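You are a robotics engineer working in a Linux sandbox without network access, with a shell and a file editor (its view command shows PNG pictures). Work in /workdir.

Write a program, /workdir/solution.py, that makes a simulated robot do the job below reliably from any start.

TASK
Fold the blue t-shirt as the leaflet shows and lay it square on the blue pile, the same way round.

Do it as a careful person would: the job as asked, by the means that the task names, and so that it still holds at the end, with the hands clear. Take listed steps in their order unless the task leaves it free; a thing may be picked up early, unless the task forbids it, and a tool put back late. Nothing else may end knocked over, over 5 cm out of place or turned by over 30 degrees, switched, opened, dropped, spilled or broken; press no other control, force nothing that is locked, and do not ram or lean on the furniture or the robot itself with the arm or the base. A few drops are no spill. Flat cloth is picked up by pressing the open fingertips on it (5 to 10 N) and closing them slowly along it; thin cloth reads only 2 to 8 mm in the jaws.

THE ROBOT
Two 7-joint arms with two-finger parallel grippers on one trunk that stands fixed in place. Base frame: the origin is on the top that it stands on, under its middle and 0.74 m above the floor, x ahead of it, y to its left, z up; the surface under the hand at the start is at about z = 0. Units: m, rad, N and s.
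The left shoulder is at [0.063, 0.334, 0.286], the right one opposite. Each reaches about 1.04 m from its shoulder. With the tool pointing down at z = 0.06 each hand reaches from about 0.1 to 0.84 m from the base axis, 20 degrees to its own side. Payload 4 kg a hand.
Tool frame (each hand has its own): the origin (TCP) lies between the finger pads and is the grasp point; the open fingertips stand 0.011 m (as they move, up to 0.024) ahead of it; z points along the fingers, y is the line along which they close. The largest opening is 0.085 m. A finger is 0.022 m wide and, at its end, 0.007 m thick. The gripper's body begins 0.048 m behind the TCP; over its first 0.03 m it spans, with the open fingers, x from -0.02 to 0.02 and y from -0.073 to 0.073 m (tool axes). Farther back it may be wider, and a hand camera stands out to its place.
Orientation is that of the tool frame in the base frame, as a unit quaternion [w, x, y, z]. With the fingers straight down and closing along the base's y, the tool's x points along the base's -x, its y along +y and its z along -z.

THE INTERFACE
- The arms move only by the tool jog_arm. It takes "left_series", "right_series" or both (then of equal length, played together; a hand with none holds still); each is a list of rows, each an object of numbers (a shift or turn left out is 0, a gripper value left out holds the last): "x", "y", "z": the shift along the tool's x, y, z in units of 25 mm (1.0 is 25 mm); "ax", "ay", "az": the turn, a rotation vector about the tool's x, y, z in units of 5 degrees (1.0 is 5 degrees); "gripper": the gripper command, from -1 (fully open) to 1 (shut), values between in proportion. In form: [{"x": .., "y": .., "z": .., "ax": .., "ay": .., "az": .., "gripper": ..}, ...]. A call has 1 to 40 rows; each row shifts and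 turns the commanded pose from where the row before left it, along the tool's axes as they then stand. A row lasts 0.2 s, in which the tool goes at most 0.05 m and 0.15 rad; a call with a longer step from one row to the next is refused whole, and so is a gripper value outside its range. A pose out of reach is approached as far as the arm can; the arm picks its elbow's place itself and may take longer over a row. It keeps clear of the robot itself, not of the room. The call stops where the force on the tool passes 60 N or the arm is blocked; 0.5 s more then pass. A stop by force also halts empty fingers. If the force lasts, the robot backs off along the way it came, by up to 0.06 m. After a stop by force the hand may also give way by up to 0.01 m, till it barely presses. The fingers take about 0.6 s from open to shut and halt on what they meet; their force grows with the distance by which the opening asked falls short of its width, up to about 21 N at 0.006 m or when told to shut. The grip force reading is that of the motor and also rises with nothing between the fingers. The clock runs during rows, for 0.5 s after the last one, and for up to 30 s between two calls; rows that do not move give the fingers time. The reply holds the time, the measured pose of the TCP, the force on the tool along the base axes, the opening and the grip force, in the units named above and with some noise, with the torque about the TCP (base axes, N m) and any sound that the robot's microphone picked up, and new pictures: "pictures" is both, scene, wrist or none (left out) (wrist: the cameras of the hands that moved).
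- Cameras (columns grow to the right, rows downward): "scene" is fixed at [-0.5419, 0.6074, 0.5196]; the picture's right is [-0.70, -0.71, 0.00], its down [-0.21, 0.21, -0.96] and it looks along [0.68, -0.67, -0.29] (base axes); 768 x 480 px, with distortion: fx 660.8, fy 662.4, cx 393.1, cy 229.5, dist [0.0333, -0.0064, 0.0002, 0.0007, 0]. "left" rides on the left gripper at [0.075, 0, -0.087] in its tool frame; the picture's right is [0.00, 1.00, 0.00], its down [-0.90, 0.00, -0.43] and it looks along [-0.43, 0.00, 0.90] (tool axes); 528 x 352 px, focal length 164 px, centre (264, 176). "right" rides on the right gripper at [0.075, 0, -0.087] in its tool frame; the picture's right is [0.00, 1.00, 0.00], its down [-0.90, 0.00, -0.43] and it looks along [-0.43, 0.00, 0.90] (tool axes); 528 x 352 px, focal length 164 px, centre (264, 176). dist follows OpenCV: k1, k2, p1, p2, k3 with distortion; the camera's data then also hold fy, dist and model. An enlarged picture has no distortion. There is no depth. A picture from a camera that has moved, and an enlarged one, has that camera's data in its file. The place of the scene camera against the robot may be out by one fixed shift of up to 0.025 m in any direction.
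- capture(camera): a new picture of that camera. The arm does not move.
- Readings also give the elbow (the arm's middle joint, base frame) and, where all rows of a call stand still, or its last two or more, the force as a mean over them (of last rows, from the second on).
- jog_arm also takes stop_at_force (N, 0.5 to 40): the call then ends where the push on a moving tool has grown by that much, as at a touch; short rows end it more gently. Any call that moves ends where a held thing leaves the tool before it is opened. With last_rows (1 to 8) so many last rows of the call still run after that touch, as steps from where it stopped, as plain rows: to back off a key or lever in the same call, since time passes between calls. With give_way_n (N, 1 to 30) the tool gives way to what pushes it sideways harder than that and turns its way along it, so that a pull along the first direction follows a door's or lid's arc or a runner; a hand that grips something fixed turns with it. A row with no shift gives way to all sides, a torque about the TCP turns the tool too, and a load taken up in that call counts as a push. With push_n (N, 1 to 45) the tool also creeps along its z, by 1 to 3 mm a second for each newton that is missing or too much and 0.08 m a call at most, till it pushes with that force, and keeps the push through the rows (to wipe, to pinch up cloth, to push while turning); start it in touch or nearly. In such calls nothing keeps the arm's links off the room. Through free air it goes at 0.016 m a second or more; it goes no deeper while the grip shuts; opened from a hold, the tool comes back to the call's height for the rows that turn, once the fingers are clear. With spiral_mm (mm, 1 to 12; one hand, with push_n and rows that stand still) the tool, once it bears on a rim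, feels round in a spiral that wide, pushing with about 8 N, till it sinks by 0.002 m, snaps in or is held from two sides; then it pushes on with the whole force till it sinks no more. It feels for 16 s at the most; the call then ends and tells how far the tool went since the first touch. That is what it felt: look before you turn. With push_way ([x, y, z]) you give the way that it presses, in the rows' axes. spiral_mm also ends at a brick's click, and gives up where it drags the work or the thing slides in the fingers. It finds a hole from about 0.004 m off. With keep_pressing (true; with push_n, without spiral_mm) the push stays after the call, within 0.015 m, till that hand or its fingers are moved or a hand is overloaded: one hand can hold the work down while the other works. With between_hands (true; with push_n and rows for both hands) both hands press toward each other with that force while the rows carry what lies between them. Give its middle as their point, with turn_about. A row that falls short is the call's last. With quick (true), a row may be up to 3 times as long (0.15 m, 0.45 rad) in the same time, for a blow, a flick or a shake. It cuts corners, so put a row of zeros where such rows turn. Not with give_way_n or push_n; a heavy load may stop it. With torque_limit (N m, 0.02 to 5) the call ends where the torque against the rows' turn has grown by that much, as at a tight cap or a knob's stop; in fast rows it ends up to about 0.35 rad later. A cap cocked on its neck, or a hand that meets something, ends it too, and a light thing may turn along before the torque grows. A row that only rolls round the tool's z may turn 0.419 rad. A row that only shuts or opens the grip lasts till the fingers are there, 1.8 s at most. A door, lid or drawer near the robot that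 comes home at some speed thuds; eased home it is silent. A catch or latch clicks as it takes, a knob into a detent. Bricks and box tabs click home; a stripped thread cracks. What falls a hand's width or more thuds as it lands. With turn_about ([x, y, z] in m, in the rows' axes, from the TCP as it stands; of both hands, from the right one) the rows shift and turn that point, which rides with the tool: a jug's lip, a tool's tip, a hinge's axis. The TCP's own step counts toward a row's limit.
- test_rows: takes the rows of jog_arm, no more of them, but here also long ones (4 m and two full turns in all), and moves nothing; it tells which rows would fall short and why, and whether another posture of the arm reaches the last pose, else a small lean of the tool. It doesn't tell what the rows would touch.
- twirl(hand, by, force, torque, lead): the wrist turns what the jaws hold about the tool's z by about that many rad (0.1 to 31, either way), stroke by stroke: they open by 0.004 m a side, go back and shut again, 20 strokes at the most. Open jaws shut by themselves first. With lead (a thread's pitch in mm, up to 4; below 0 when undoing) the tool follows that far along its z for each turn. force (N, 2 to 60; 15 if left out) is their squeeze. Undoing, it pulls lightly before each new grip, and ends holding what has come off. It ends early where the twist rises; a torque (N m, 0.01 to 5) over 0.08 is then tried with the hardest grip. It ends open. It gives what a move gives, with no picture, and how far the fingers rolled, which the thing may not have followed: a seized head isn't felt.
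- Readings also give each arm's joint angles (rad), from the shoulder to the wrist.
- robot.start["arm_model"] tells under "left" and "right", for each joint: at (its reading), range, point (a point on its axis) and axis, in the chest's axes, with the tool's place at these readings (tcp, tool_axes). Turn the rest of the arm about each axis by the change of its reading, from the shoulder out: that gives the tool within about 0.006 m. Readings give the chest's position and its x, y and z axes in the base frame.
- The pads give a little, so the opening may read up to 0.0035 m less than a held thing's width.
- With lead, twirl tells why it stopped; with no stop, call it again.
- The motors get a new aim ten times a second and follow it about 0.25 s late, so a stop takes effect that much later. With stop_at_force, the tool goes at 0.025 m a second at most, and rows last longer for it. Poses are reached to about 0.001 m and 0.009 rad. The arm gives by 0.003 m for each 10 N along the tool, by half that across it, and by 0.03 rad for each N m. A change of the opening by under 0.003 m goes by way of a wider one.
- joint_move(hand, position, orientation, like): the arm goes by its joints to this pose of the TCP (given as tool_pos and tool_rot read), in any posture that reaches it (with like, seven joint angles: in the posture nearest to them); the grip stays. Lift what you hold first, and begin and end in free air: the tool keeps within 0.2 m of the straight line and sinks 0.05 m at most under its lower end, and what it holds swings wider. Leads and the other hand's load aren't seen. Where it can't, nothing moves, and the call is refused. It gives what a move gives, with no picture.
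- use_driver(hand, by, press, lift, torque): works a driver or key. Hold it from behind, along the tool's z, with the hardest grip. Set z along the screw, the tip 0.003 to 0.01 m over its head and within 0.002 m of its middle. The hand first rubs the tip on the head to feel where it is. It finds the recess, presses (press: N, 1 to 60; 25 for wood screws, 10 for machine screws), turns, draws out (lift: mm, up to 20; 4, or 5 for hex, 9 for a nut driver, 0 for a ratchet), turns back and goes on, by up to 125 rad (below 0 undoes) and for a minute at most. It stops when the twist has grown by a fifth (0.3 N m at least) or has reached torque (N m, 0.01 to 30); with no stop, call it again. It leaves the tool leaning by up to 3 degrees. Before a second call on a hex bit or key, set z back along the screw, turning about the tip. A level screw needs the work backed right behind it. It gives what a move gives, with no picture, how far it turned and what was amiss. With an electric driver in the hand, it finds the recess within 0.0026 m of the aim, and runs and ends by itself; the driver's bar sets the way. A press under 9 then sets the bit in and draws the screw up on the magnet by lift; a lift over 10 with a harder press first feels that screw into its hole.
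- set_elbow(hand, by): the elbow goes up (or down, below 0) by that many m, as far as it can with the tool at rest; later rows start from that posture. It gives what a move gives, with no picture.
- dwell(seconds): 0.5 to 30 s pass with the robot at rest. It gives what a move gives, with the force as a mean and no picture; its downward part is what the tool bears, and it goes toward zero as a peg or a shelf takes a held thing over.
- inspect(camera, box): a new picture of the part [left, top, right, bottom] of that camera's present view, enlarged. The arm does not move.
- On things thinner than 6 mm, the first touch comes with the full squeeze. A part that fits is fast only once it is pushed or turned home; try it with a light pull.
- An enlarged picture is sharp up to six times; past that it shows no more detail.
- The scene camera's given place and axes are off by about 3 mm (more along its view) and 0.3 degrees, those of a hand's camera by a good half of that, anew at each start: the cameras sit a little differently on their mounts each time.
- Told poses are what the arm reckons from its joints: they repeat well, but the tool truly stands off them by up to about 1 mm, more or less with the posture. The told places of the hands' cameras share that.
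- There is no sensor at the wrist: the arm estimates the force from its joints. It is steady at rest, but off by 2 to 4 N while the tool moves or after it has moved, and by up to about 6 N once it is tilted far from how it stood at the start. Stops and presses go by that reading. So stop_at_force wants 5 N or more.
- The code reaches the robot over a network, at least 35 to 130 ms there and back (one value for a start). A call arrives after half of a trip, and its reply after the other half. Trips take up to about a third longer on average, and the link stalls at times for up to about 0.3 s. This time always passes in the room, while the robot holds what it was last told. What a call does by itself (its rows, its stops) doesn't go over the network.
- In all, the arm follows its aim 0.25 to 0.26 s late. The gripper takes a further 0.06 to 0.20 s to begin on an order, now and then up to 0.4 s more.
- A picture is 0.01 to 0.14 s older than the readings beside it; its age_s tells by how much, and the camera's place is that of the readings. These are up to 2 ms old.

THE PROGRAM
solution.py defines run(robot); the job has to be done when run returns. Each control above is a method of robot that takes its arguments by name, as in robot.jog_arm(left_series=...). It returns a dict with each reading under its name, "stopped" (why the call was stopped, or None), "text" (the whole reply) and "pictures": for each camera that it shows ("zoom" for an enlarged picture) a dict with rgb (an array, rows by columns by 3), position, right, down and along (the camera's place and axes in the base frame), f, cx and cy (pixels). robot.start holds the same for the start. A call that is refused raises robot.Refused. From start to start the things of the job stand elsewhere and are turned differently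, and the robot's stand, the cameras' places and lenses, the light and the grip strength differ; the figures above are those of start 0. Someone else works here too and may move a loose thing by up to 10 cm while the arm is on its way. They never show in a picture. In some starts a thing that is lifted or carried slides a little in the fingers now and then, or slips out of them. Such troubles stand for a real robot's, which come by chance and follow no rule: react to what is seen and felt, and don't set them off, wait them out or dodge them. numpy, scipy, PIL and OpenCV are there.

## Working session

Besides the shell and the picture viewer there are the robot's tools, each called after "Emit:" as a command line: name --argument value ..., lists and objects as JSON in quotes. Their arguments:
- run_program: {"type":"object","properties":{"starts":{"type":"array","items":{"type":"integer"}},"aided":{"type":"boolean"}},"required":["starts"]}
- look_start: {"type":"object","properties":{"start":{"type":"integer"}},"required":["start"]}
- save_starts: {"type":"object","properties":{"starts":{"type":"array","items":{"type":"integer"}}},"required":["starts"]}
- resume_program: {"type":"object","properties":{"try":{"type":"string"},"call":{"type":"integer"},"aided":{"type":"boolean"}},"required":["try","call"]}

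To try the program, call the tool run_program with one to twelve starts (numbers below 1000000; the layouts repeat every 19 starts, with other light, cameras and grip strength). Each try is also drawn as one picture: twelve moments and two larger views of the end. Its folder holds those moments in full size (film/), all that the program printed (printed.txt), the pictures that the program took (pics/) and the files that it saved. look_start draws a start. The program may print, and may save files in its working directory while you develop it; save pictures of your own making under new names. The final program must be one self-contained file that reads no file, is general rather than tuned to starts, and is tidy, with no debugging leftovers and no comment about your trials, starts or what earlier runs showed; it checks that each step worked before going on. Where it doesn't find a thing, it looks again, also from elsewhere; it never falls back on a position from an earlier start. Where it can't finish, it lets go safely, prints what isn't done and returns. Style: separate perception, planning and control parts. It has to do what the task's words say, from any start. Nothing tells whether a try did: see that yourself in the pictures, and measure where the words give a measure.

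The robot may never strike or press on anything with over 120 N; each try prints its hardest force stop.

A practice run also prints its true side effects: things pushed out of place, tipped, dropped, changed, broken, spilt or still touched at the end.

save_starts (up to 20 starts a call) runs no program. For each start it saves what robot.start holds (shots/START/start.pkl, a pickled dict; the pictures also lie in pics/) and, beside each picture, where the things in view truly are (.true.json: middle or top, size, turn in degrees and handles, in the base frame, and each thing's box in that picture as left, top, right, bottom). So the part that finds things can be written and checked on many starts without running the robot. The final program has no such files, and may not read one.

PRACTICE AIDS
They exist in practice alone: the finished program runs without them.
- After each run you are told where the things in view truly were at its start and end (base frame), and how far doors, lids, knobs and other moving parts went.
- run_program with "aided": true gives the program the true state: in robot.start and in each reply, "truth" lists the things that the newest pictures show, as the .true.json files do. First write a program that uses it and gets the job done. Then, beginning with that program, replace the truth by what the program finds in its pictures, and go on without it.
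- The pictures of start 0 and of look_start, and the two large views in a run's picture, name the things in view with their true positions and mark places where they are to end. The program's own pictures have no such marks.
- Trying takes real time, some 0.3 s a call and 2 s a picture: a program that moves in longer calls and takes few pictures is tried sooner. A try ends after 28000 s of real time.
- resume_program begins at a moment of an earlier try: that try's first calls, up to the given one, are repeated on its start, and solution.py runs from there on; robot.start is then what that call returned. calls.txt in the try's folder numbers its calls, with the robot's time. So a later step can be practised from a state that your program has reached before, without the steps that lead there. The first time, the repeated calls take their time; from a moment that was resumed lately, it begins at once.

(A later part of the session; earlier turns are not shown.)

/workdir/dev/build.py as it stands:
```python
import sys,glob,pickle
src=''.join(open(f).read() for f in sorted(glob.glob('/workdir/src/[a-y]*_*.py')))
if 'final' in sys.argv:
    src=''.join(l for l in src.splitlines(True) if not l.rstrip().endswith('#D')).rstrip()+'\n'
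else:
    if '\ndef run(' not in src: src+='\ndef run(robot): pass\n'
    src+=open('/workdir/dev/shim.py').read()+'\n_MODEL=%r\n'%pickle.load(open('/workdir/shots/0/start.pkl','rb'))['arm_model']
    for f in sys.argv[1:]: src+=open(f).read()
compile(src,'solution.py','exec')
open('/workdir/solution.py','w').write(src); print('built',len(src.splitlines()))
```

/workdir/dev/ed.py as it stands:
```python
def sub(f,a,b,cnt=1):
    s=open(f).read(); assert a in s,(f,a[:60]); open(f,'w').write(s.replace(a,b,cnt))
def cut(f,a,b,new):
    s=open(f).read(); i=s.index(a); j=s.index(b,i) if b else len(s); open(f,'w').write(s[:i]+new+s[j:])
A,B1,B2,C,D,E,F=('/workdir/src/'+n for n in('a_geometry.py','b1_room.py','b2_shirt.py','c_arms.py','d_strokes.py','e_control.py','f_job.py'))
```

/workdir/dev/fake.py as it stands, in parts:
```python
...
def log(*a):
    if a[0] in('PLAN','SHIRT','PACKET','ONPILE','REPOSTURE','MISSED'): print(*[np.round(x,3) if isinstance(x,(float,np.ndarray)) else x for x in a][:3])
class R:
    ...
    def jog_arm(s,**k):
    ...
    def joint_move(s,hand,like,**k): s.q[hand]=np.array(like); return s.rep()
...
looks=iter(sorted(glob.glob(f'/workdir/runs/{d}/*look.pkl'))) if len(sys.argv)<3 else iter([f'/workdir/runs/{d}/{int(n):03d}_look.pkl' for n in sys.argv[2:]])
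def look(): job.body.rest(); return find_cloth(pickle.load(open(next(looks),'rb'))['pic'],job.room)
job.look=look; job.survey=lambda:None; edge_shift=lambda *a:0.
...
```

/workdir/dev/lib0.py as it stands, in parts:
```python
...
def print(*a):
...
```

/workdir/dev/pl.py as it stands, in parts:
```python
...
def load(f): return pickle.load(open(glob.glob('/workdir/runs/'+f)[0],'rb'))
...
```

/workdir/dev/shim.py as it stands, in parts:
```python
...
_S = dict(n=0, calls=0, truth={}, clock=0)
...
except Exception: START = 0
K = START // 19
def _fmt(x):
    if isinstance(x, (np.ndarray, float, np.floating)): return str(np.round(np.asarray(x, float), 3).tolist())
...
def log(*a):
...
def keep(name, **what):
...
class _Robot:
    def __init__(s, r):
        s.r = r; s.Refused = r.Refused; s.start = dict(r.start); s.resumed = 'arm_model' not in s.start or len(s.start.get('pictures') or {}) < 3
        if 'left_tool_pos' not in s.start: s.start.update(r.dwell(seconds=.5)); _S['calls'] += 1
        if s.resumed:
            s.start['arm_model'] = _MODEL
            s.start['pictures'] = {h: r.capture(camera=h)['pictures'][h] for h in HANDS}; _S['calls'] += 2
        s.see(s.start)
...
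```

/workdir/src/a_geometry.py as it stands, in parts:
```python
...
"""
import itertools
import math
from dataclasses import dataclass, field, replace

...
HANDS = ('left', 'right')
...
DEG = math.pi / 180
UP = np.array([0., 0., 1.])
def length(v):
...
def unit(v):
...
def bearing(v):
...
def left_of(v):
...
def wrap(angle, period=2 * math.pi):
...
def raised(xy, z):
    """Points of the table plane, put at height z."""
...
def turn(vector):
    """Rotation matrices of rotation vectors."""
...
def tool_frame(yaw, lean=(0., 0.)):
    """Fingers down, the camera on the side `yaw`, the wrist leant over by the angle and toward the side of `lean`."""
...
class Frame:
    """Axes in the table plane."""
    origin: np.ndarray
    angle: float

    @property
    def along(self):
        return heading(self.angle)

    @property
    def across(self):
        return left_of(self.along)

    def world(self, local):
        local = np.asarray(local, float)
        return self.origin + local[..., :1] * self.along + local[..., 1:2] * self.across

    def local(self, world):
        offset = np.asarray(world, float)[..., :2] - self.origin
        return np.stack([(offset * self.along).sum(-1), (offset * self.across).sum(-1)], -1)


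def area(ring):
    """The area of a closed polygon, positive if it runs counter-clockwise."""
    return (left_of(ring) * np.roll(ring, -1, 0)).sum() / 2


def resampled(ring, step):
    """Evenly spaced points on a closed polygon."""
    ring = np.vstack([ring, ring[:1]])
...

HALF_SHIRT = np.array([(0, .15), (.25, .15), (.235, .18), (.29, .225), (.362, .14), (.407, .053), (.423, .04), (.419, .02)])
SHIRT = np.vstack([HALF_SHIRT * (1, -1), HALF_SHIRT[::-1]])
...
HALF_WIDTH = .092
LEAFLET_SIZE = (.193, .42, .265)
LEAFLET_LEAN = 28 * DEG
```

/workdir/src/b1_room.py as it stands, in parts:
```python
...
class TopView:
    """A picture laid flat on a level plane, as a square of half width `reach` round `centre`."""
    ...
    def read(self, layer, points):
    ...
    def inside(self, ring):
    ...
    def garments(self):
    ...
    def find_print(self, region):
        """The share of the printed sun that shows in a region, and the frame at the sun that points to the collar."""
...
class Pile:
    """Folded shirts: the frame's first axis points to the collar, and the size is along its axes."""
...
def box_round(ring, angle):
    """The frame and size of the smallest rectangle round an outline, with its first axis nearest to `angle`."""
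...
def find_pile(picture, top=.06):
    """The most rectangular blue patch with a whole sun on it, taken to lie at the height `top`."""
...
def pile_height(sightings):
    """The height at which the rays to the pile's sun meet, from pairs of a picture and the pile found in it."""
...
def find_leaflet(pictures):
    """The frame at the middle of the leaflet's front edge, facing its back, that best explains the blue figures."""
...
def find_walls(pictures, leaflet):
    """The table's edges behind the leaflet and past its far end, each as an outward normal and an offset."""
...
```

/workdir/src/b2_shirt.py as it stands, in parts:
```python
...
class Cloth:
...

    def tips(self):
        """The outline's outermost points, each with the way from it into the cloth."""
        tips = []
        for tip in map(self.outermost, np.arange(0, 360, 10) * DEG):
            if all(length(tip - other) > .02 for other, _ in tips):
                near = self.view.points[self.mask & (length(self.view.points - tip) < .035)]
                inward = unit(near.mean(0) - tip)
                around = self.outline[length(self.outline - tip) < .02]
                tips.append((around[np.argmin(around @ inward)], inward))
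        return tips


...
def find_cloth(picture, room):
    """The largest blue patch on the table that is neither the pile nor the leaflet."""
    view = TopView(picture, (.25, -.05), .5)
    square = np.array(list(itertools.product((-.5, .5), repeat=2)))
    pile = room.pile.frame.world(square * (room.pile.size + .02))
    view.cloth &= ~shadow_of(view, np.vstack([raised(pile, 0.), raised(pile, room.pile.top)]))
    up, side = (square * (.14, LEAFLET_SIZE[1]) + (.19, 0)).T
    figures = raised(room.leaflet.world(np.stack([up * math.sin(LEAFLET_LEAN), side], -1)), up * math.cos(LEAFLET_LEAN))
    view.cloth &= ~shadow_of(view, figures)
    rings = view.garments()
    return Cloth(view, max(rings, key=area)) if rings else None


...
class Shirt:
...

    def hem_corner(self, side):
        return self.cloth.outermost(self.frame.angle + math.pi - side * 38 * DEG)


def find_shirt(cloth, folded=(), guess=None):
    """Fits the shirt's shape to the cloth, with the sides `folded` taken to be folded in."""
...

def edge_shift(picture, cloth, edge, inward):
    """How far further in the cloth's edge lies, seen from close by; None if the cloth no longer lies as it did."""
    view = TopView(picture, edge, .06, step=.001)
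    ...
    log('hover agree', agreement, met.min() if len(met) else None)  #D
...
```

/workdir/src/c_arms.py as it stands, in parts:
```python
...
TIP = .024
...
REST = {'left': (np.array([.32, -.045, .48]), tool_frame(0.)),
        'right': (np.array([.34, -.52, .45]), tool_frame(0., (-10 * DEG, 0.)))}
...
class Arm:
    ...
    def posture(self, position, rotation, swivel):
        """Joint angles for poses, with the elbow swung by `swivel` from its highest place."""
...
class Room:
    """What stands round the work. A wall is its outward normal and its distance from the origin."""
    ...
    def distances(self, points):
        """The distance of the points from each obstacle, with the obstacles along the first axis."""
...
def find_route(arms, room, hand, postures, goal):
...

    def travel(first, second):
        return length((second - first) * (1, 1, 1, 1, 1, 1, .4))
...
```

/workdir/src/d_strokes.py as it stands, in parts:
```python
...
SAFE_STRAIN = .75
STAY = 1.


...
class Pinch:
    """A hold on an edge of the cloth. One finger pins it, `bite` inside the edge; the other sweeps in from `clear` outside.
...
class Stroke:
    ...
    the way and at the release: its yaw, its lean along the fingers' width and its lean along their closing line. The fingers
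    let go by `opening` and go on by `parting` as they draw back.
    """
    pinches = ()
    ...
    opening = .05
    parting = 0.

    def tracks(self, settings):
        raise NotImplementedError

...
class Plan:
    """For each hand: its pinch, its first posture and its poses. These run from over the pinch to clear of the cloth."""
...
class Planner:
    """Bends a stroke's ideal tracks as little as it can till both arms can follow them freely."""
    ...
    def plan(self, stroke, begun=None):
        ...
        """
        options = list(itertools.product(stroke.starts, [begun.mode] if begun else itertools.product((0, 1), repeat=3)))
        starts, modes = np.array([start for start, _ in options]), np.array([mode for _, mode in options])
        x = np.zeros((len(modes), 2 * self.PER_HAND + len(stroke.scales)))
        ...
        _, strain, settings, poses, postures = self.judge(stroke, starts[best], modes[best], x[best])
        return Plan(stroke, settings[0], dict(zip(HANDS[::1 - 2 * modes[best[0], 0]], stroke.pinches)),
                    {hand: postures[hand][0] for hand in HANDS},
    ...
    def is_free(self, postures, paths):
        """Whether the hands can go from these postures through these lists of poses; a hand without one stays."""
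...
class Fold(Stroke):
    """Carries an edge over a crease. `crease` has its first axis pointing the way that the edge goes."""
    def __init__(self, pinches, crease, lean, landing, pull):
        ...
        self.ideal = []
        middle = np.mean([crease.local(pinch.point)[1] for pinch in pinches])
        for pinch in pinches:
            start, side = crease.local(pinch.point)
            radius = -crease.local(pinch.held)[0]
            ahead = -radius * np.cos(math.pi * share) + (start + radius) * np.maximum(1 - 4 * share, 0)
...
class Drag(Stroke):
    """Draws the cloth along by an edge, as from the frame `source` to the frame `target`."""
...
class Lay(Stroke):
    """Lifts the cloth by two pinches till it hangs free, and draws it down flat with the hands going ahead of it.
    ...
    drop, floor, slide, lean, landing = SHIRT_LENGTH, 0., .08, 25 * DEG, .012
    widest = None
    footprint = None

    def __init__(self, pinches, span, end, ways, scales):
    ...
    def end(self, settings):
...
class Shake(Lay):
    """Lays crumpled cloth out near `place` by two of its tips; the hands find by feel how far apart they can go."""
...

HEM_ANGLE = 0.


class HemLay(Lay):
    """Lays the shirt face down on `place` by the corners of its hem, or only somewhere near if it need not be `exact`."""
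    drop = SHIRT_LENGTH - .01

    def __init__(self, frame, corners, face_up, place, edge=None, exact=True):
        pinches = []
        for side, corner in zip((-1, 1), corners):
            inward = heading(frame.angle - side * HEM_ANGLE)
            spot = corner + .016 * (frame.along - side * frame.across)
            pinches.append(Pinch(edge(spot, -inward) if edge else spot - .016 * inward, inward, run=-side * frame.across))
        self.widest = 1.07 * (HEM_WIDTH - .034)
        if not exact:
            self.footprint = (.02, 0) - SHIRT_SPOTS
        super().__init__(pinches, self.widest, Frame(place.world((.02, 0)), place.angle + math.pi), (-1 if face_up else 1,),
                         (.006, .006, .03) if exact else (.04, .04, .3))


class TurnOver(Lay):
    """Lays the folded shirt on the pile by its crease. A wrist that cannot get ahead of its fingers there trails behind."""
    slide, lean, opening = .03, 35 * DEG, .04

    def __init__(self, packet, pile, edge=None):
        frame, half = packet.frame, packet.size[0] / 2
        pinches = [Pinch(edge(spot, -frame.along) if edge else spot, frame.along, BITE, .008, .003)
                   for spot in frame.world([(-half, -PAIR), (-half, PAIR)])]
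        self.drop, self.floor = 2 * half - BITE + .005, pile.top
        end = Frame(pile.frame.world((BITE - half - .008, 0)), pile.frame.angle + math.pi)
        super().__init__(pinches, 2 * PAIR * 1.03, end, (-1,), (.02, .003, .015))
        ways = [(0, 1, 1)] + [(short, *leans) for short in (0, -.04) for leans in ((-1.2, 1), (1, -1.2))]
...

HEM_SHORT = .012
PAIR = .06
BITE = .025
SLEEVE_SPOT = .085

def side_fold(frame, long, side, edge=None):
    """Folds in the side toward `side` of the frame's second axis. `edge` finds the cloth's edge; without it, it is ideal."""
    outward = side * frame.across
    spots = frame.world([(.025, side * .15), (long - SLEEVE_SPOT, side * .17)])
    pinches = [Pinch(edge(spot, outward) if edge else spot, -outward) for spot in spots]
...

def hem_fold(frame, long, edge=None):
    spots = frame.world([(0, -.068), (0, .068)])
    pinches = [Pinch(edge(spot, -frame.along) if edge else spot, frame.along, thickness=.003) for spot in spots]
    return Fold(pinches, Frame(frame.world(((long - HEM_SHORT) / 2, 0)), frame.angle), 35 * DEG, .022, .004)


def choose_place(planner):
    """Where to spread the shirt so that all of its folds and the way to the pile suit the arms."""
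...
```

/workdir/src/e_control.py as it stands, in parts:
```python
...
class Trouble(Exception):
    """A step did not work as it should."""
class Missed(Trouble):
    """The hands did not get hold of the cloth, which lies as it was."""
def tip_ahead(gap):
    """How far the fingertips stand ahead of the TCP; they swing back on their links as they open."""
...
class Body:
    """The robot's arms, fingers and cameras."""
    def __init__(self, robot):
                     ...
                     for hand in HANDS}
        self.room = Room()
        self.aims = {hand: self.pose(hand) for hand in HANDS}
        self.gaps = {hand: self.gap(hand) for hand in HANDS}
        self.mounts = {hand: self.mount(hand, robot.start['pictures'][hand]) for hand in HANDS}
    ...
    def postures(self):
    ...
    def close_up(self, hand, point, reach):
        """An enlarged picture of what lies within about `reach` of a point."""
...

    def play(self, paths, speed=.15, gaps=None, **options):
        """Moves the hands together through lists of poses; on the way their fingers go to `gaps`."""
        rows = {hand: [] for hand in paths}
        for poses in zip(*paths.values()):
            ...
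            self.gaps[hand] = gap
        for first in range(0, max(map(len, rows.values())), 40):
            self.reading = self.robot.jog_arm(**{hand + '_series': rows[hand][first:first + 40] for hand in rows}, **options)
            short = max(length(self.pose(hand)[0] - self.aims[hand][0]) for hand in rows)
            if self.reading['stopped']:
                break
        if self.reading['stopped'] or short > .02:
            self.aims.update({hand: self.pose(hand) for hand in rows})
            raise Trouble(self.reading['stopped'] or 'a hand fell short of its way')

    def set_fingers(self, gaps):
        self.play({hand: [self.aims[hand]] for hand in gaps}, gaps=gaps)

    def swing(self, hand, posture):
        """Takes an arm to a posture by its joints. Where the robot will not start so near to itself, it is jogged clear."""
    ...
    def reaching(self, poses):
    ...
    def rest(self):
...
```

View /workdir/pics/m.png

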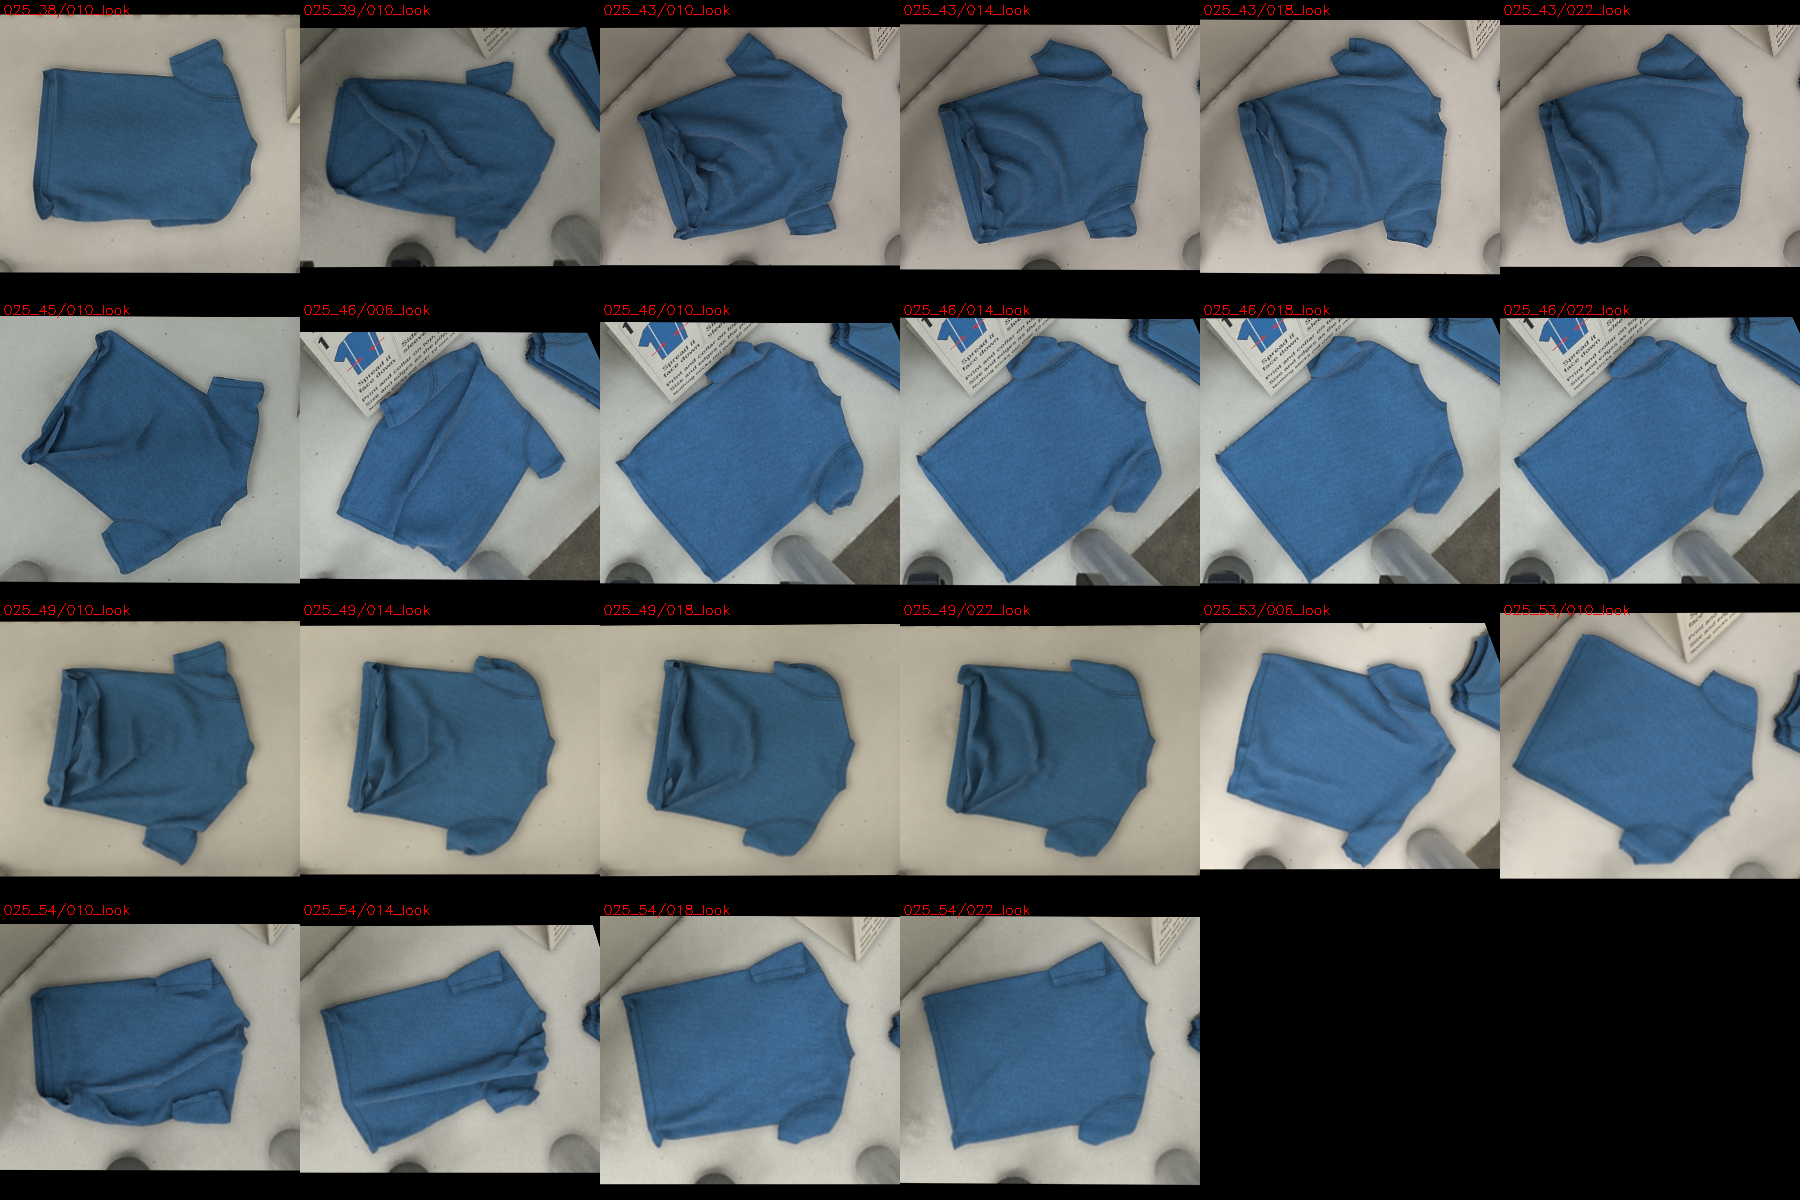

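```bash
cd /workdir && mkdir -p bak && cp -r src bak/src_2015 && cat > /tmp/e1.py <<'EOF'
exec(open('/workdir/dev/ed.py').read())
# geometry
cut(A,"HALF_SHIRT = ","LEAFLET_SIZE",'''HALF_SHIRT = np.array([(0, .155), (.255, .155), (.24, .18), (.296, .225), (.385, .14), (.416, .056), (.432, .044), (.426, .02)])
SHIRT = np.vstack([HALF_SHIRT * (1, -1), HALF_SHIRT[::-1]])
SHIRT_SPOTS = np.vstack([resampled(SHIRT, .05), list(itertools.product(np.arange(.06, .4, .075), (-.08, 0, .08)))])
SHIRT_LENGTH, HEM_WIDTH, COLLAR_WIDTH, NECK_TO_SUN = .432, .31, .09, .115
# Half the width of the folded shirt.
HALF_WIDTH = .092
''')
# perception
sub(B2,'''    def tips(self):''','''    def wrinkles(self, frame):
        """The share of the cloth along a frame's middle line that ridges and their shadows take up."""
        shade = np.log(self.view.light + .02)
        ridges = np.abs(ndimage.gaussian_filter(shade, 2) - ndimage.gaussian_filter(shade, 6)) > .05
        inner = ndimage.binary_erosion(self.mask, iterations=14) & (np.abs(frame.local(self.view.points)[..., 1]) < .11)
        return ridges[inner].sum() / max(inner.sum(), 1)

    def tips(self):''')
sub(B2,"TopView(picture, (.25, -.05), .5)","TopView(picture, picture['position'][:2] - (.145, 0), .5)")
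sub(B2,'''    def hem_corner(self, side):
        return self.cloth.outermost(self.frame.angle + math.pi - side * 38 * DEG)
''','''    @property
    def hem_corners(self):
        return [self.cloth.outermost(self.frame.angle + math.pi - side * 38 * DEG) for side in (-1, 1)]

    @property
    def hem_shows(self):
        """Whether the shirt is open enough to tell its hem."""
        return (self.cloth.area > .085 and np.median(self.misses) < (.025 if self.cloth.print else .012)
                and np.diff(self.frame.local(self.hem_corners)[:, 1])[0] > .16)

    def edge(self, s, w, outward):
        return self.frame.local(self.cloth.edge(self.frame.world((s, w)), outward, .006, .1))

    def width(self, s, half=HEM_WIDTH / 2):
        return self.edge(s, half, self.frame.across)[1] - self.edge(s, -half, -self.frame.across)[1]

    def faults(self):
        """How far the spread shirt is from flat in several ways, each scaled so that a flat one stays under 1."""
        hem = max(abs(self.edge(0, w, -self.frame.along)[0]) for w in (-.12, 0, .12))
        shoulder = min(self.edge(.4, w, self.frame.along)[0] for w in (-.085, .085))
        return np.array([(SHIRT_LENGTH - self.length) / .012, abs(self.collar_width - COLLAR_WIDTH) / .022,
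                         (HEM_WIDTH - min(map(self.width, (.03, .11, .19)))) / .025, hem / .014,
                         (self.length - shoulder - .02) / .014, self.cloth.wrinkles(self.frame) / .035])
''')
sub(B2,'''def edge_shift(''','''def find_on_pile(picture, pile, packet):
    """The frame of the folded shirt on the pile, and how far it juts out past the pile. None if its print does not show."""
    view = TopView(picture, pile.frame.origin, .25, pile.top + .015)
    ring = max(view.garments(), key=area, default=None)
    showing, printed = (0., None) if ring is None else view.find_print(view.inside(ring))
    if not printed or showing < .75:
        return None
    local = pile.frame.local(ring)
    beyond = np.array([local.max(0), -local.min(0)]) - pile.size / 2
    ahead = pile.frame.local(printed.origin)[0] + NECK_TO_SUN - packet.size[0] / 2
    aside = np.maximum(beyond[:, 1] - (packet.size[1] - pile.size[1]) / 2, 0) @ (1, -1)
    log('ONPILE', np.array([ahead, aside]), round(wrap(printed.angle - pile.frame.angle) / DEG), 'beyond', beyond, 'sun', showing)  #D
    return Frame(pile.frame.world((ahead, aside)), printed.angle), beyond.max()


def edge_shift(''')
# strokes
sub(D,"STAY = 1.\n","")
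cut(D,'''    @property
    def point(self):''','''    @property
    def height''','')
s=open(D).read().replace('pinch.point','pinch.held').replace('].point','].held'); open(D,'w').write(s)
sub(D,'''            start, side = crease.local(pinch.held)
            radius = -crease.local(pinch.held)[0]
            ahead = -radius * np.cos(math.pi * share) + (start + radius) * np.maximum(1 - 4 * share, 0)
            arch = np.sin(math.pi * share)
''','''            radius, side = crease.local(pinch.held) * (-1, 1)
            ahead, arch = -radius * np.cos(math.pi * share), np.sin(math.pi * share)
''')
sub(D,"self.line = bearing(pinches[1].held - pinches[0].held if span else left_of(pinches[0].inward))","self.line = bearing(pinches[1].held - pinches[0].held)")
cut(D,"HEM_ANGLE = 0.","class TurnOver",'''class HemLay(Lay):
    """Lays the shirt face down on `place` by the corners of its hem, or only somewhere near if it need not be `exact`."""
    drop, widest = SHIRT_LENGTH - .019, HEM_WIDTH - .025

    def __init__(self, frame, corners, face_up, place, edge=None, exact=True):
        pinches = []
        for side, corner in zip((-1, 1), corners):
            spot = corner - .016 * side * frame.across
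            pinches.append(Pinch(edge(spot, -frame.along) if edge else spot, frame.along, run=-side * frame.across))
        if not exact:
            self.footprint = (.02, 0) - SHIRT_SPOTS
        super().__init__(pinches, self.widest, Frame(place.world((.02, 0)), place.angle + math.pi), (-1 if face_up else 1,),
                         (.006, .006, .03) if exact else (.04, .04, .3))


''')
sub(D,'''    slide, lean, opening = .03, 35 * DEG, .04
''','''    BITE, SPAN = .025, .12
    slide, lean, opening = .03, 35 * DEG, .04
''')
sub(D,"frame.along, BITE, .008","frame.along, self.BITE, .008")
sub(D,"[(-half, -PAIR), (-half, PAIR)]","[(-half, -self.SPAN / 2), (-half, self.SPAN / 2)]")
sub(D,"2 * half - BITE + .005","2 * half - self.BITE + .005")
sub(D,"((BITE - half - .008, 0))","((self.BITE - half - .008, 0))")
sub(D,"2 * PAIR * 1.03","1.03 * self.SPAN")
cut(D,"HEM_SHORT = .012","def side_fold","")
sub(D,"(long - SLEEVE_SPOT, side * .17)","(long - .085, side * .17)")
sub(D,'''def hem_fold(frame, long, edge=None):
''','''def tuck(frame, s, w):
    """Folds in what sticks out to (s, w). A sleeve that lay under the body sticks out a little and turns about its seam."""
    side, out = np.sign(w), abs(w) - HALF_WIDTH
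    pinch = Pinch(frame.world((s, w)), -side * frame.across, min(out, .022))
    crease = .05 if s > .2 and out < .055 else min(HALF_WIDTH, abs(w) - pinch.bite - .01)
    return Fold([pinch], Frame(frame.world((s, side * crease)), bearing(pinch.inward)), 25 * DEG, .02, 0.)


def hem_fold(frame, long, edge=None):
    """Folds the hem up till it is just short of the collar."""
''')
sub(D,"(long - HEM_SHORT) / 2","(long - .016) / 2")
sub(D,'''def choose_place(''','''def square_up(frame, packet, pile):
    """Draws the folded shirt square on the pile, by the point of its crease from which the rest trails to its place.

    None if that would take a push.
    """
    half, shift = packet.size[0] / 2, frame.local(pile.frame.origin)
    gyration = length(packet.size) ** 2 / 14
    aside = (-half * shift[1] - gyration * wrap(pile.frame.angle - frame.angle)) / min(shift[0], -.006)
    spot = -half, np.clip(aside, -.06, .06)
    if frame.local(pile.frame.world(spot))[0] > -half - .006:
        return None
    return Drag([Pinch(frame.world(spot), frame.along, .022, .012, .003, pile.top + .005)], frame, pile.frame)


def plan_shake(planner, cloth, place):
    """A plan to take the cloth by two tips far apart; of open cloth, by two that lie along one side."""
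    def worth(pair):
        across = Frame(pair[0][0], bearing(pair[1][0] - pair[0][0])).local(cloth.outline)[:, 1]
        return length(pair[0][0] - pair[1][0]) - 1.5 * (cloth.area > .06) * min(across.max(), -across.min())

    tips = [tip for tip in cloth.tips() if planner.room.distances(raised(tip[0], .06)).min() > .035]
    plans = []
    for pair in sorted(itertools.combinations(tips, 2), key=worth, reverse=True)[:20]:
        plan = planner.plan(Shake(pair, place))
        if plan.safe:
            plans.append((plan.cost - 1000 * worth(pair), len(plans), plan))
            if plan.cost < 40 or len(plans) > 4:
                break
    return min(plans)[2] if plans else None


def plan_spread(planner, shirt, place, by_shoulders):
    """The plan that brings the shirt nearest to lying flat: by its hem or its shoulders if they show, else by any two tips."""
    frame, cloth, strokes = shirt.frame, shirt.cloth, []
    if shirt.hem_shows and by_shoulders:
        shoulders = [cloth.edge(frame.world((shirt.length - .03, w)), frame.along) for w in (-.115, .115)]
        strokes = [Shake([(shoulder, -frame.along) for shoulder in shoulders], place)]
    elif shirt.hem_shows:
        strokes = [HemLay(frame, shirt.hem_corners, shirt.face_up, place, cloth.edge, exact) for exact in (True, False)]
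    for stroke, dearest in zip(strokes, (70, 120)):
        plan = planner.plan(stroke)
        if plan.safe and plan.cost < dearest:
            return plan
    return plan_shake(planner, cloth, place)


def choose_place(''')
sub(D,'''        return Plan(stroke, settings[0]''','''        log('plan', type(stroke).__name__, '%.1f %.2f' % (costs.min(), strain.max()))  #D
        return Plan(stroke, settings[0]''')
# control
sub(E,'''        self.room = Room()
''','''        self.room = Room()
        self.planner = Planner(self.arms, self.room)
''')
sub(E,'''    def play(self, paths, speed=.15, gaps=None, **options):
        """Moves the hands together through lists of poses; on the way their fingers go to `gaps`."""
''','''    def play(self, paths, speed=.15, gaps=None):
        """Moves the hands together through lists of poses; on the way their fingers go to `gaps`.

        Tells how many of the poses are behind them: they halt early where one falls short or loses its hold.
        """
''')
cut(E,"        for first in range(0, max(map(len, rows.values())), 40):","    def set_fingers",'''        for first in range(0, max(map(len, rows.values())), 40):
            self.reading = self.robot.jog_arm(**{hand + '_series': rows[hand][first:first + 40] for hand in rows})
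            stopped = self.reading['stopped']
            if stopped or 'out of reach' in self.reading['text']:
                self.aims.update({hand: self.pose(hand) for hand in rows})
                if stopped and 'left the tool' not in stopped:
                    raise Trouble(stopped)
                return 1 + int(np.argmin(sum(length([position for position, _ in path] - self.aims[hand][0])
                                             for hand, path in paths.items())))
        return max(map(len, paths.values()))

''')
cut(E,"    def swing(","    def travel(",'''    def joint_move(self, hand, posture):
        """Tells whether the robot took the arm to this posture."""
        position, rotation = self.arms[hand].pose(posture)
        try:
            self.reading = self.robot.joint_move(hand=hand, position=position.tolist(), like=posture.tolist(),
                                                 orientation=np.roll(Rotation.from_matrix(rotation).as_quat(), 1).tolist())
        except self.robot.Refused:
            return False
        self.aims[hand] = self.pose(hand)
        if self.reading['stopped']:
            raise Trouble(self.reading['stopped'])
        return True

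    def swing(self, hand, posture):
        """Takes an arm to a posture by its joints. Where the robot will not do that so near to itself, the arm is jogged."""
        way = np.linspace(self.postures()[hand], posture, 17)[1:]
        while len(way):
            counts = {math.ceil(share * len(way)) for share in (1, .75, .5)}
            done = next((count for count in sorted(counts, reverse=True) if self.joint_move(hand, way[count - 1])), 0)
            if not done:
                done, path = 4, {hand: [self.arms[hand].pose(q) for q in way[:4]]}
                if not self.planner.is_free(self.postures(), path):
                    raise Trouble(f'the {hand} arm has no free way')
                self.play(path)
            way = way[done:]

''')
s=open(E).read().rstrip()+'''


class Handler:
    """Plays planned strokes."""

    def __init__(self, body):
        self.body, self.planner = body, body.planner
        self.misses = 0

    def perform(self, plan, cloth=None):
        """Plays a plan. If a hand loses the cloth or an arm strays on the way, the cloth is put back where it came from."""
        if not plan or not plan.safe:
            raise Trouble('the arms have no room for the next move')
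        log('PLAN', type(plan.stroke).__name__, 'cost %.1f strain %.2f' % (plan.cost, plan.strain), plan.mode, plan.settings, [[round(math.degrees(math.acos(-plan.poses[h][i][1][2, 2]))) for i in (1, len(plan.poses[h]) // 2, -2)] for h in HANDS])  #D
        self.take_hold(plan, cloth)
        stroke, at, last = plan.stroke, 1, len(plan.poses['left']) - 3
        if stroke.widest:
            at = self.follow(plan, at, Lay.RISE + Lay.CARRY, True)
            if self.holds(plan):
                stroke.span = self.feel_span(plan)
                plan = self.planner.plan(stroke, plan)
        at = self.follow(plan, at, last, True)
        keep('held', pics=[self.body.picture(hand) for hand in plan.pinches])  #D
        if at < last:
            self.release(plan, self.follow(plan, at, 1), 0)
            raise Trouble('an arm has strayed from its way' if self.holds(plan) else 'the cloth has slipped from the fingers')
        self.release(plan, last, last + 2)

    def take_hold(self, plan, cloth):
        """Pinches as planned, after a last look from close by at the edges of `cloth`. After a miss it presses harder."""
        body = self.body
        shifts = dict.fromkeys(plan.pinches, 0.)

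        def pose(hand, back=0., shut=0.):
            pinch, (position, rotation) = plan.pinches[hand], plan.poses[hand][1]
            gap = pinch.gap - shut
            offset = raised((shifts[hand] - gap / 2) * pinch.inward, tip_ahead(gap) - TIP - .001 * min(self.misses, 2))
            return position + offset - back * rotation[:, 2], rotation

        body.travel({hand: plan.postures[hand][0] for hand in HANDS})
        body.play({hand: [pose(hand, .055)] for hand in shifts}, gaps={hand: pinch.gap for hand, pinch in plan.pinches.items()})
        for hand, pinch in plan.pinches.items():
            keep('hover', pic=body.picture(hand), point=pinch.held, inward=pinch.inward, gap=pinch.gap)  #D
            shifts[hand] = edge_shift(body.picture(hand), cloth, pinch.edge, pinch.inward) if cloth else 0.
            if shifts[hand] is None:
                raise Missed('the shirt has moved')
        body.play({hand: [pose(hand, back) for back in (.03, .012, .004, 0)] for hand in shifts}, .2)
        sweeps = {hand: pinch.gap - .007 for hand, pinch in plan.pinches.items()}
        shares = np.linspace(0, 1, int(min(sweeps.values()) / .0034) + 1)[1:]
        body.play({hand: [pose(hand, 0., share * sweeps[hand]) for share in shares] for hand in shifts},
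                  gaps=dict.fromkeys(shifts, .007))
        body.set_fingers(dict.fromkeys(shifts, 0.))
        self.misses = self.misses + 1 if min(map(body.gap, shifts)) < .0013 else 0
        if self.misses:
            raise Missed('a pinch came up empty')

    def holds(self, plan):
        return min(map(self.body.gap, plan.pinches)) > .0007

    def follow(self, plan, at, goal, holding=False):
        """Goes through a plan's poses in short legs, each checked from the postures that the arms have truly taken.

        Gives the number of the pose at which the hands end.
        """
        body, way = self.body, 1 if goal > at else -1
        while at != goal and (self.holds(plan) or not holding):
            paths = {hand: [plan.poses[hand][k] for k in range(at + way, goal + way, way)[:8]] for hand in plan.pinches}
            log('dev', *[np.abs(body.postures()[h] - plan.postures[h][at]).max() for h in HANDS])  #D
            if not self.planner.is_free(body.postures(), paths):
                log('REPOSTURE')  #D
                for hand in paths:
                    body.joint_move(hand, plan.postures[hand][at])
                if not self.planner.is_free(body.postures(), paths):
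                    break
            at += way * body.play(paths, plan.stroke.speed)
        return at

    def feel_span(self, plan):
        """Moves the hands apart till the cloth pulls on them. Gives the span at which it is just taut."""
        body, pulls = self.body, []
        while True:
            tips = [body.aims[hand][0] + TIP * body.aims[hand][1][:, 2] for hand in HANDS]
            span, line = length(tips[0] - tips[1]), unit(tips[0] - tips[1])
            step = min(.022, plan.stroke.widest - span)
            paths = {hand: [(body.aims[hand][0] + sign * step / 2 * line, body.aims[hand][1])]
                     for hand, sign in zip(HANDS, (1, -1))}
            if step < .003 or len(pulls) > 20 or not self.holds(plan) or not self.planner.is_free(body.postures(), paths):
                return span
            body.play(paths)
            pulls.append(np.subtract(body.reading['right_wrist_force'], body.reading['left_wrist_force']) @ line / 2)
            log('pull', span + step, pulls[-1])  #D
            if pulls[-1] > min(min(pulls), 2.) + 3.:
                return span + step - .028

    def release(self, plan, at, goal):
        self.body.set_fingers(dict.fromkeys(plan.pinches, plan.stroke.opening))
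        if self.follow(plan, at, goal) != goal:
            self.let_go()

    def let_go(self):
        """Opens the fingers and draws back any hand that is down at the work."""
        body = self.body
        body.set_fingers(dict.fromkeys(HANDS, .04))
        for hand, (position, rotation) in list(body.aims.items()):
            paths = [{hand: [(position + shift, rotation)]} for shift in (-.08 * rotation[:, 2], .08 * UP, .04 * UP)]
            paths = [path for path in paths if position[2] < .16 and self.planner.is_free(body.postures(), path)]
            if paths:
                body.play(paths[0])


'''
s=s.replace('''            self.release(plan, self.follow(plan, at, 1), 0)
            raise Trouble('an arm has strayed from its way' if self.holds(plan) else 'the cloth has slipped from the fingers')
''','''            trouble = Trouble('an arm has strayed from its way' if self.holds(plan) else 'the cloth has slipped from the fingers')
            self.release(plan, self.follow(plan, at, 1), 0)
            raise trouble
''')
open(E,'w').write(s)
sub(D,'''    parting = 0.

    def tracks''','''    parting = 0.
    widest = None

    def tracks''')
sub(D,"    widest = None\n    footprint = None\n","    footprint = None\n")
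sub(D,"    let go by `opening` and go on by `parting` as they draw back.\n","    let go by `opening` and go on by `parting` as they draw back. With `widest`, the hands find their span by feel.\n")
sub(D,'''        options = list(itertools.product(stroke.starts, [begun.mode] if begun else itertools.product((0, 1), repeat=3)))
''','''        options = list(itertools.product(stroke.starts, itertools.product((0, 1), repeat=3)))
        if begun:
            options = [(begun.settings - begun.freedom[2 * self.PER_HAND:] * stroke.scales, begun.mode)]
''')
EOF
python /tmp/e1.py && cat > src/f_job.py <<'EOF'
# ======================================================================================================================
# The job
# ======================================================================================================================

ROUNDS = 4
LAYS = 10


class Job:
    def __init__(self, robot):
        self.body = Body(robot)
        self.room, self.planner, self.handler = self.body.room, self.body.planner, Handler(self.body)
        self.place = self.cloth = self.frame = self.packet = None
        self.leniency = 1.
        self.stage = 'nothing has been done'

    # Looking

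    def survey(self):
        """Finds the leaflet, the walls and the pile, and chooses where to fold."""
        body, room = self.body, self.room
        pictures = [body.robot.start['pictures'][hand] for hand in HANDS]
        body.play({hand: [(raised(position, .4), rotation), (REST[hand][0], rotation)]
                   for hand, (position, rotation) in body.aims.items()}, .2)
        body.rest()
        pictures += [body.picture(hand) for hand in HANDS]
        leans = [('right', (-25, 0)), ('left', (-25, 0)), ('right', (0, 25)), ('left', (0, -25))]
        while True:
            room.leaflet = find_leaflet(pictures)
            sightings = [(picture, pile) for picture in pictures if (pile := find_pile(picture))]
            if room.leaflet and sightings:
                break
            if not leans:
                raise Trouble('the leaflet or the pile is nowhere to be seen')
            pictures.append(self.glance(*leans.pop(0)))
        room.pile, room.walls = sightings[-1][1], find_walls(pictures, room.leaflet)
        picture = self.over_pile()
        if pile := find_pile(picture):
            room.pile = find_pile(picture, pile_height(sightings + [(picture, pile)]) + .003) or pile
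        self.place = choose_place(self.planner)
        keep('room', pics=pictures + [picture], state=(room.walls, *[(f.origin, f.angle) for f in (room.leaflet, room.pile.frame, self.place)], room.pile.size, room.pile.top))  #D

    def glance(self, hand, lean):
        """A picture from a resting hand, taken with its wrist leant over by so many degrees."""
        position, rotation = self.body.aims[hand]
        self.body.play({hand: [(position - .05 * UP, turn(raised(left_of(np.array(lean) * DEG), 0.)) @ rotation)]})
        picture = self.body.picture(hand)
        self.body.play({hand: [(position, rotation)]})
        return picture

    def over_pile(self):
        """A picture of the pile from straight above."""
        middle = self.room.pile.frame.origin
        outward = unit(middle - self.body.arms['right'].shoulder[:2])
        over = raised(middle - .06 * outward, .33), tool_frame(bearing(outward))
        self.body.travel(self.body.reaching(dict(REST, right=over)))
        return self.body.close_up('right', raised(middle, self.room.pile.top), .19)

    def look(self):
        """Finds the shirt on the table, with the left hand's camera or else with the right one's."""
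        self.body.rest()
        for hand in HANDS:
            if cloth := find_cloth(self.body.picture(hand), self.room):
                picture = self.body.close_up(hand, raised(cloth.middle, 0.), length(cloth.outline - cloth.middle).max() + .01)
                keep('look', pic=picture)  #D
                self.cloth = find_cloth(picture, self.room) or cloth
                return
        raise Trouble('the shirt is nowhere to be seen')

    def see(self, folded=()):
        shirt = find_shirt(self.cloth, folded, self.frame if folded else None)
        self.frame = shirt.frame
        return shirt

    def attempt(self, make_plan):
        """Plans a stroke on the table and plays it; anew, after another look, if the hands miss the cloth."""
        for tries_left in (2, 1, 0):
            try:
                return self.handler.perform(make_plan(), self.cloth)
            except Missed:
                log('MISSED', _tb.format_exc().splitlines()[-1])  #D
                if not tries_left:
                    raise
                self.handler.let_go()
                self.look()

    # The leaflet's steps

    def spread(self):
        """Lays the shirt out again and again till it lies flat, face down, in its place."""
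        past = []
        for lays in range(LAYS + 1):
            shirt = self.see()
            worst = shirt.faults().max()
            placed = abs(wrap(self.frame.angle - self.place.angle)) < 9 * DEG and length(self.frame.origin - self.place.origin) < .035
            log('SHIRT', 'hem' * bool(shirt.hem_shows), 'up' * bool(shirt.face_up), 'area %.3f' % self.cloth.area, self.place.local(self.frame.origin), round(wrap(self.frame.angle - self.place.angle) / DEG), np.round(shirt.faults(), 1))  #D
            if placed and not shirt.face_up and worst < self.leniency + .1 * max(lays - 3, 0):
                return
            past = past + [worst] if shirt.hem_shows and not shirt.face_up else []
            stuck = len(past) > 2 and worst > max(.7 * past[-3], 1.5)
            if lays < LAYS:
                self.attempt(lambda: plan_spread(self.planner, self.see(), self.place, stuck))
                self.look()
            if stuck:
                past = []
        raise Trouble('the shirt will not lie flat')

    def fold_side(self, side, folded):
        """Folds in a side with its sleeve, and then whatever still sticks out there."""
        def fold():
            shirt = self.see(folded)
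            return self.planner.plan(side_fold(shirt.frame, shirt.length, side, self.cloth.edge))

        def outermost():
            local = self.see(folded + (side,)).frame.local(self.cloth.outline)
            return local[np.argmax(side * local[:, 1])]

        def tuck_in():
            s, w = outermost()
            return self.planner.plan(tuck(self.frame, s, w))

        for make_plan in (fold, tuck_in, tuck_in):
            self.attempt(make_plan)
            self.look()
            log('SIDE', outermost())  #D
            if side * outermost()[1] < HALF_WIDTH + .017 * self.leniency:
                return
        raise Trouble('a side sticks out')

    def fold_hem(self):
        def fold():
            shirt = self.see((1, -1))
            widths = np.array([shirt.width(s, HALF_WIDTH) for s in np.linspace(.03, .37, 5)])
            log('STRIP', shirt.length, widths)  #D
            if max(np.abs(widths - 2 * HALF_WIDTH).max(), SHIRT_LENGTH - shirt.length) > .025 * self.leniency:
                raise Trouble('the sides are not folded straight')
            return self.planner.plan(hem_fold(shirt.frame, shirt.length, self.cloth.edge))

        self.attempt(fold)
        self.look()

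    def turn_over(self):
        def lay():
            self.packet = Pile(*box_round(self.cloth.outline, self.frame.angle), 0.)
            unfilled = 1 - self.cloth.area / self.packet.size.prod()
            log('PACKET', self.packet.size, 'unfilled', unfilled)  #D
            if max(np.abs(self.packet.size - self.room.pile.size - .014).max() / .024, unfilled / .15) > self.leniency:
                raise Trouble('the folded shirt is not square')
            return self.planner.plan(TurnOver(self.packet, self.room.pile, self.cloth.edge))

        self.find_pile_again()
        self.attempt(lay)

    def find_pile_again(self):
        """Looks whether the pile still is where it was, and follows it if not."""
        for _ in range(3):
            old = self.room.pile
            pile = find_pile(self.over_pile(), old.top) or find_pile(self.body.picture('right'), old.top)
            if pile:
                self.room.pile = pile
                log('PILE', old.frame.local(pile.frame.origin), wrap(pile.frame.angle - old.frame.angle) / DEG, pile.size)  #D
                if length(pile.frame.origin - old.frame.origin) < .02:
                    return
        raise Trouble('the pile is nowhere to be seen')

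    def square_up(self):
        """Looks at the shirt on the pile and draws it into line if need be."""
        pile = self.room.pile
        for tries_left in (3, 2, 1, 0):
            picture = self.over_pile()
            keep('final', pics=[picture, self.body.picture('scene')])  #D
            found = find_on_pile(picture, pile, self.packet)
            if not found:
                raise Trouble('its print does not show')
            frame, jutting = found
            off = max(length(frame.origin - pile.frame.origin) / .013, abs(wrap(frame.angle - pile.frame.angle)) / (7 * DEG))
            stroke = square_up(frame, self.packet, pile)
            if off < 1 or not stroke or not tries_left:
                break
            try:
                self.handler.perform(self.planner.plan(stroke))
            except Missed:
                log('MISSED drag')  #D
                self.handler.let_go()
        if off > 1.7 or jutting > .028:
            raise Trouble('it does not lie square')

    def do(self):
        self.survey()
        for rounds_left in reversed(range(ROUNDS)):
            try:
                self.stage = 'the shirt is not folded'
                self.look()
                self.spread()
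                self.fold_side(1, ())
                self.fold_side(-1, (1,))
                self.fold_hem()
                self.stage = 'the shirt is not on the pile'
                self.turn_over()
                break
            except Trouble:
                log('TROUBLE', _tb.format_exc().splitlines()[-1])  #D
                if not rounds_left:
                    raise
                self.handler.let_go()
                self.leniency += .1
        self.stage = 'the shirt is on the pile, but not neatly'
        self.square_up()


def run(robot):
    job = Job(robot)
    try:
        job.do()
        print('The shirt lies folded on the pile.')
        log('DONE')  #D
    except (Trouble, robot.Refused) as trouble:
        print(f'Not finished ({job.stage}): {trouble}.')
        log('FAILED', trouble)  #D
        with contextlib.suppress(Trouble, robot.Refused):
            job.handler.let_go()
            job.body.rest()
EOF
sed -i 's/^import itertools$/import contextlib\nimport itertools/; s/from dataclasses import dataclass, field, replace/from dataclasses import dataclass, field/' src/a_geometry.py
python - <<'EOF'
exec(open('/workdir/dev/ed.py').read())
sub('/workdir/dev/shim.py',"            _S['calls'] += 1\n            try:","            if _time.time() - _T0 > CAP: raise TimeoutError('dev cap')\n            _S['calls'] += 1\n            try:")
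sub('/workdir/dev/shim.py',"K = START // 19","K = START // 19\nCAP = 3900")
cut('/workdir/dev/fake.py',"def look()",None,'''import traceback as _tb
def look(): job.body.rest(); job.cloth=find_cloth(pickle.load(open(next(looks),'rb'))['pic'],job.room)
job.look=look; job.survey=lambda:None; edge_shift=lambda *a:0.
op=job.over_pile
fin=iter([load(d+'/*room.pkl')['pics'][-1]]+[load(f)['pics'][0] for f in('029_start53/007_final.pkl','029_start53/010_final.pkl','028_start53/007_final.pkl')])
def over(): op(); return next(fin)
job.over_pile=over
job.do(); job.handler.let_go()
''')
sub('/workdir/dev/fake.py',"if a[0] in('PLAN','SHIRT','PACKET','ONPILE','REPOSTURE','MISSED'): print(*[np.round(x,3) if isinstance(x,(float,np.ndarray)) else x for x in a][:3])","if a[0].isupper(): print(*[np.round(x,3).tolist() if isinstance(x,(float,np.ndarray)) else x for x in a][:3 if a[0]=='PLAN' else 9])")
EOF
ls runs/025_start53/*look.pkl | xargs -n1 basename | tr '\n' ' '; python dev/fake.py 025_start53
```

```text
002_look.pkl 006_look.pkl 010_look.pkl 014_look.pkl 018_look.pkl 022_look.pkl 025_look.pkl 028_look.pkl SHIRT   area 0.034 [0.17, -0.138] 45 [19.8, 0.8, 3.7, 3.0, -16.1, 10.4]
PLAN Shake cost 11.0 strain 0.06
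SHIRT hem  area 0.123 [0.094, -0.089] 13 [0.7, 3.7, 0.6, 0.3, 2.5, 1.6]
PLAN HemLay cost 9.4 strain 0.03
SHIRT hem  area 0.139 [0.009, 0.002] 0 [0.1, 0.0, -0.2, 0.2, 0.6, 0.0]
PLAN Fold cost 1.8 strain 0.02
SIDE [0.021, 0.089]
PLAN Fold cost 2.0 strain 0.03
SIDE [0.39, -0.096]
STRIP 0.43 [0.179, 0.178, 0.176, 0.178, 0.185]
PLAN Fold cost 12.1 strain 0.14
PILE [0.0, 0.0] 0.0 [0.214, 0.176]
PACKET [0.217, 0.201] unfilled 0.115
PLAN TurnOver cost 7.0 strain 0.02
ONPILE [0.039, 0.008] 5 beyond [[0.026, 0.02], [-0.004, 0.005]] sun 1.154
PLAN Drag cost 1.9 strain 0.08
ONPILE [0.008, 0.007] 10 beyond [[0.018, 0.019], [0.008, 0.005]] sun 1.144
PLAN Drag cost 1.9 strain 0.08
ONPILE [0.016, -0.002] 1 beyond [[0.012, 0.006], [-0.003, 0.014]] sun 1.25
PLAN Drag cost 1.9 strain 0.08Traceback (most recent call last):
  File "/workdir/dev/fake.py", line 36, in <module>
    job.do(); job.handler.let_go()
    ~~~~~~^^
  File "<string>", line 1650, in do
  File "<string>", line 1612, in square_up
  File "/workdir/dev/fake.py", line 34, in over
    def over(): op(); return next(fin)
                             ~~~~^^^^^
StopIteration
```

```bash
cd /workdir && sed -i 's/= .432, .31, .09, .115/= .432, .31, .09, .11/' src/a_geometry.py && python dev/build.py
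```

```text
built 1721
```

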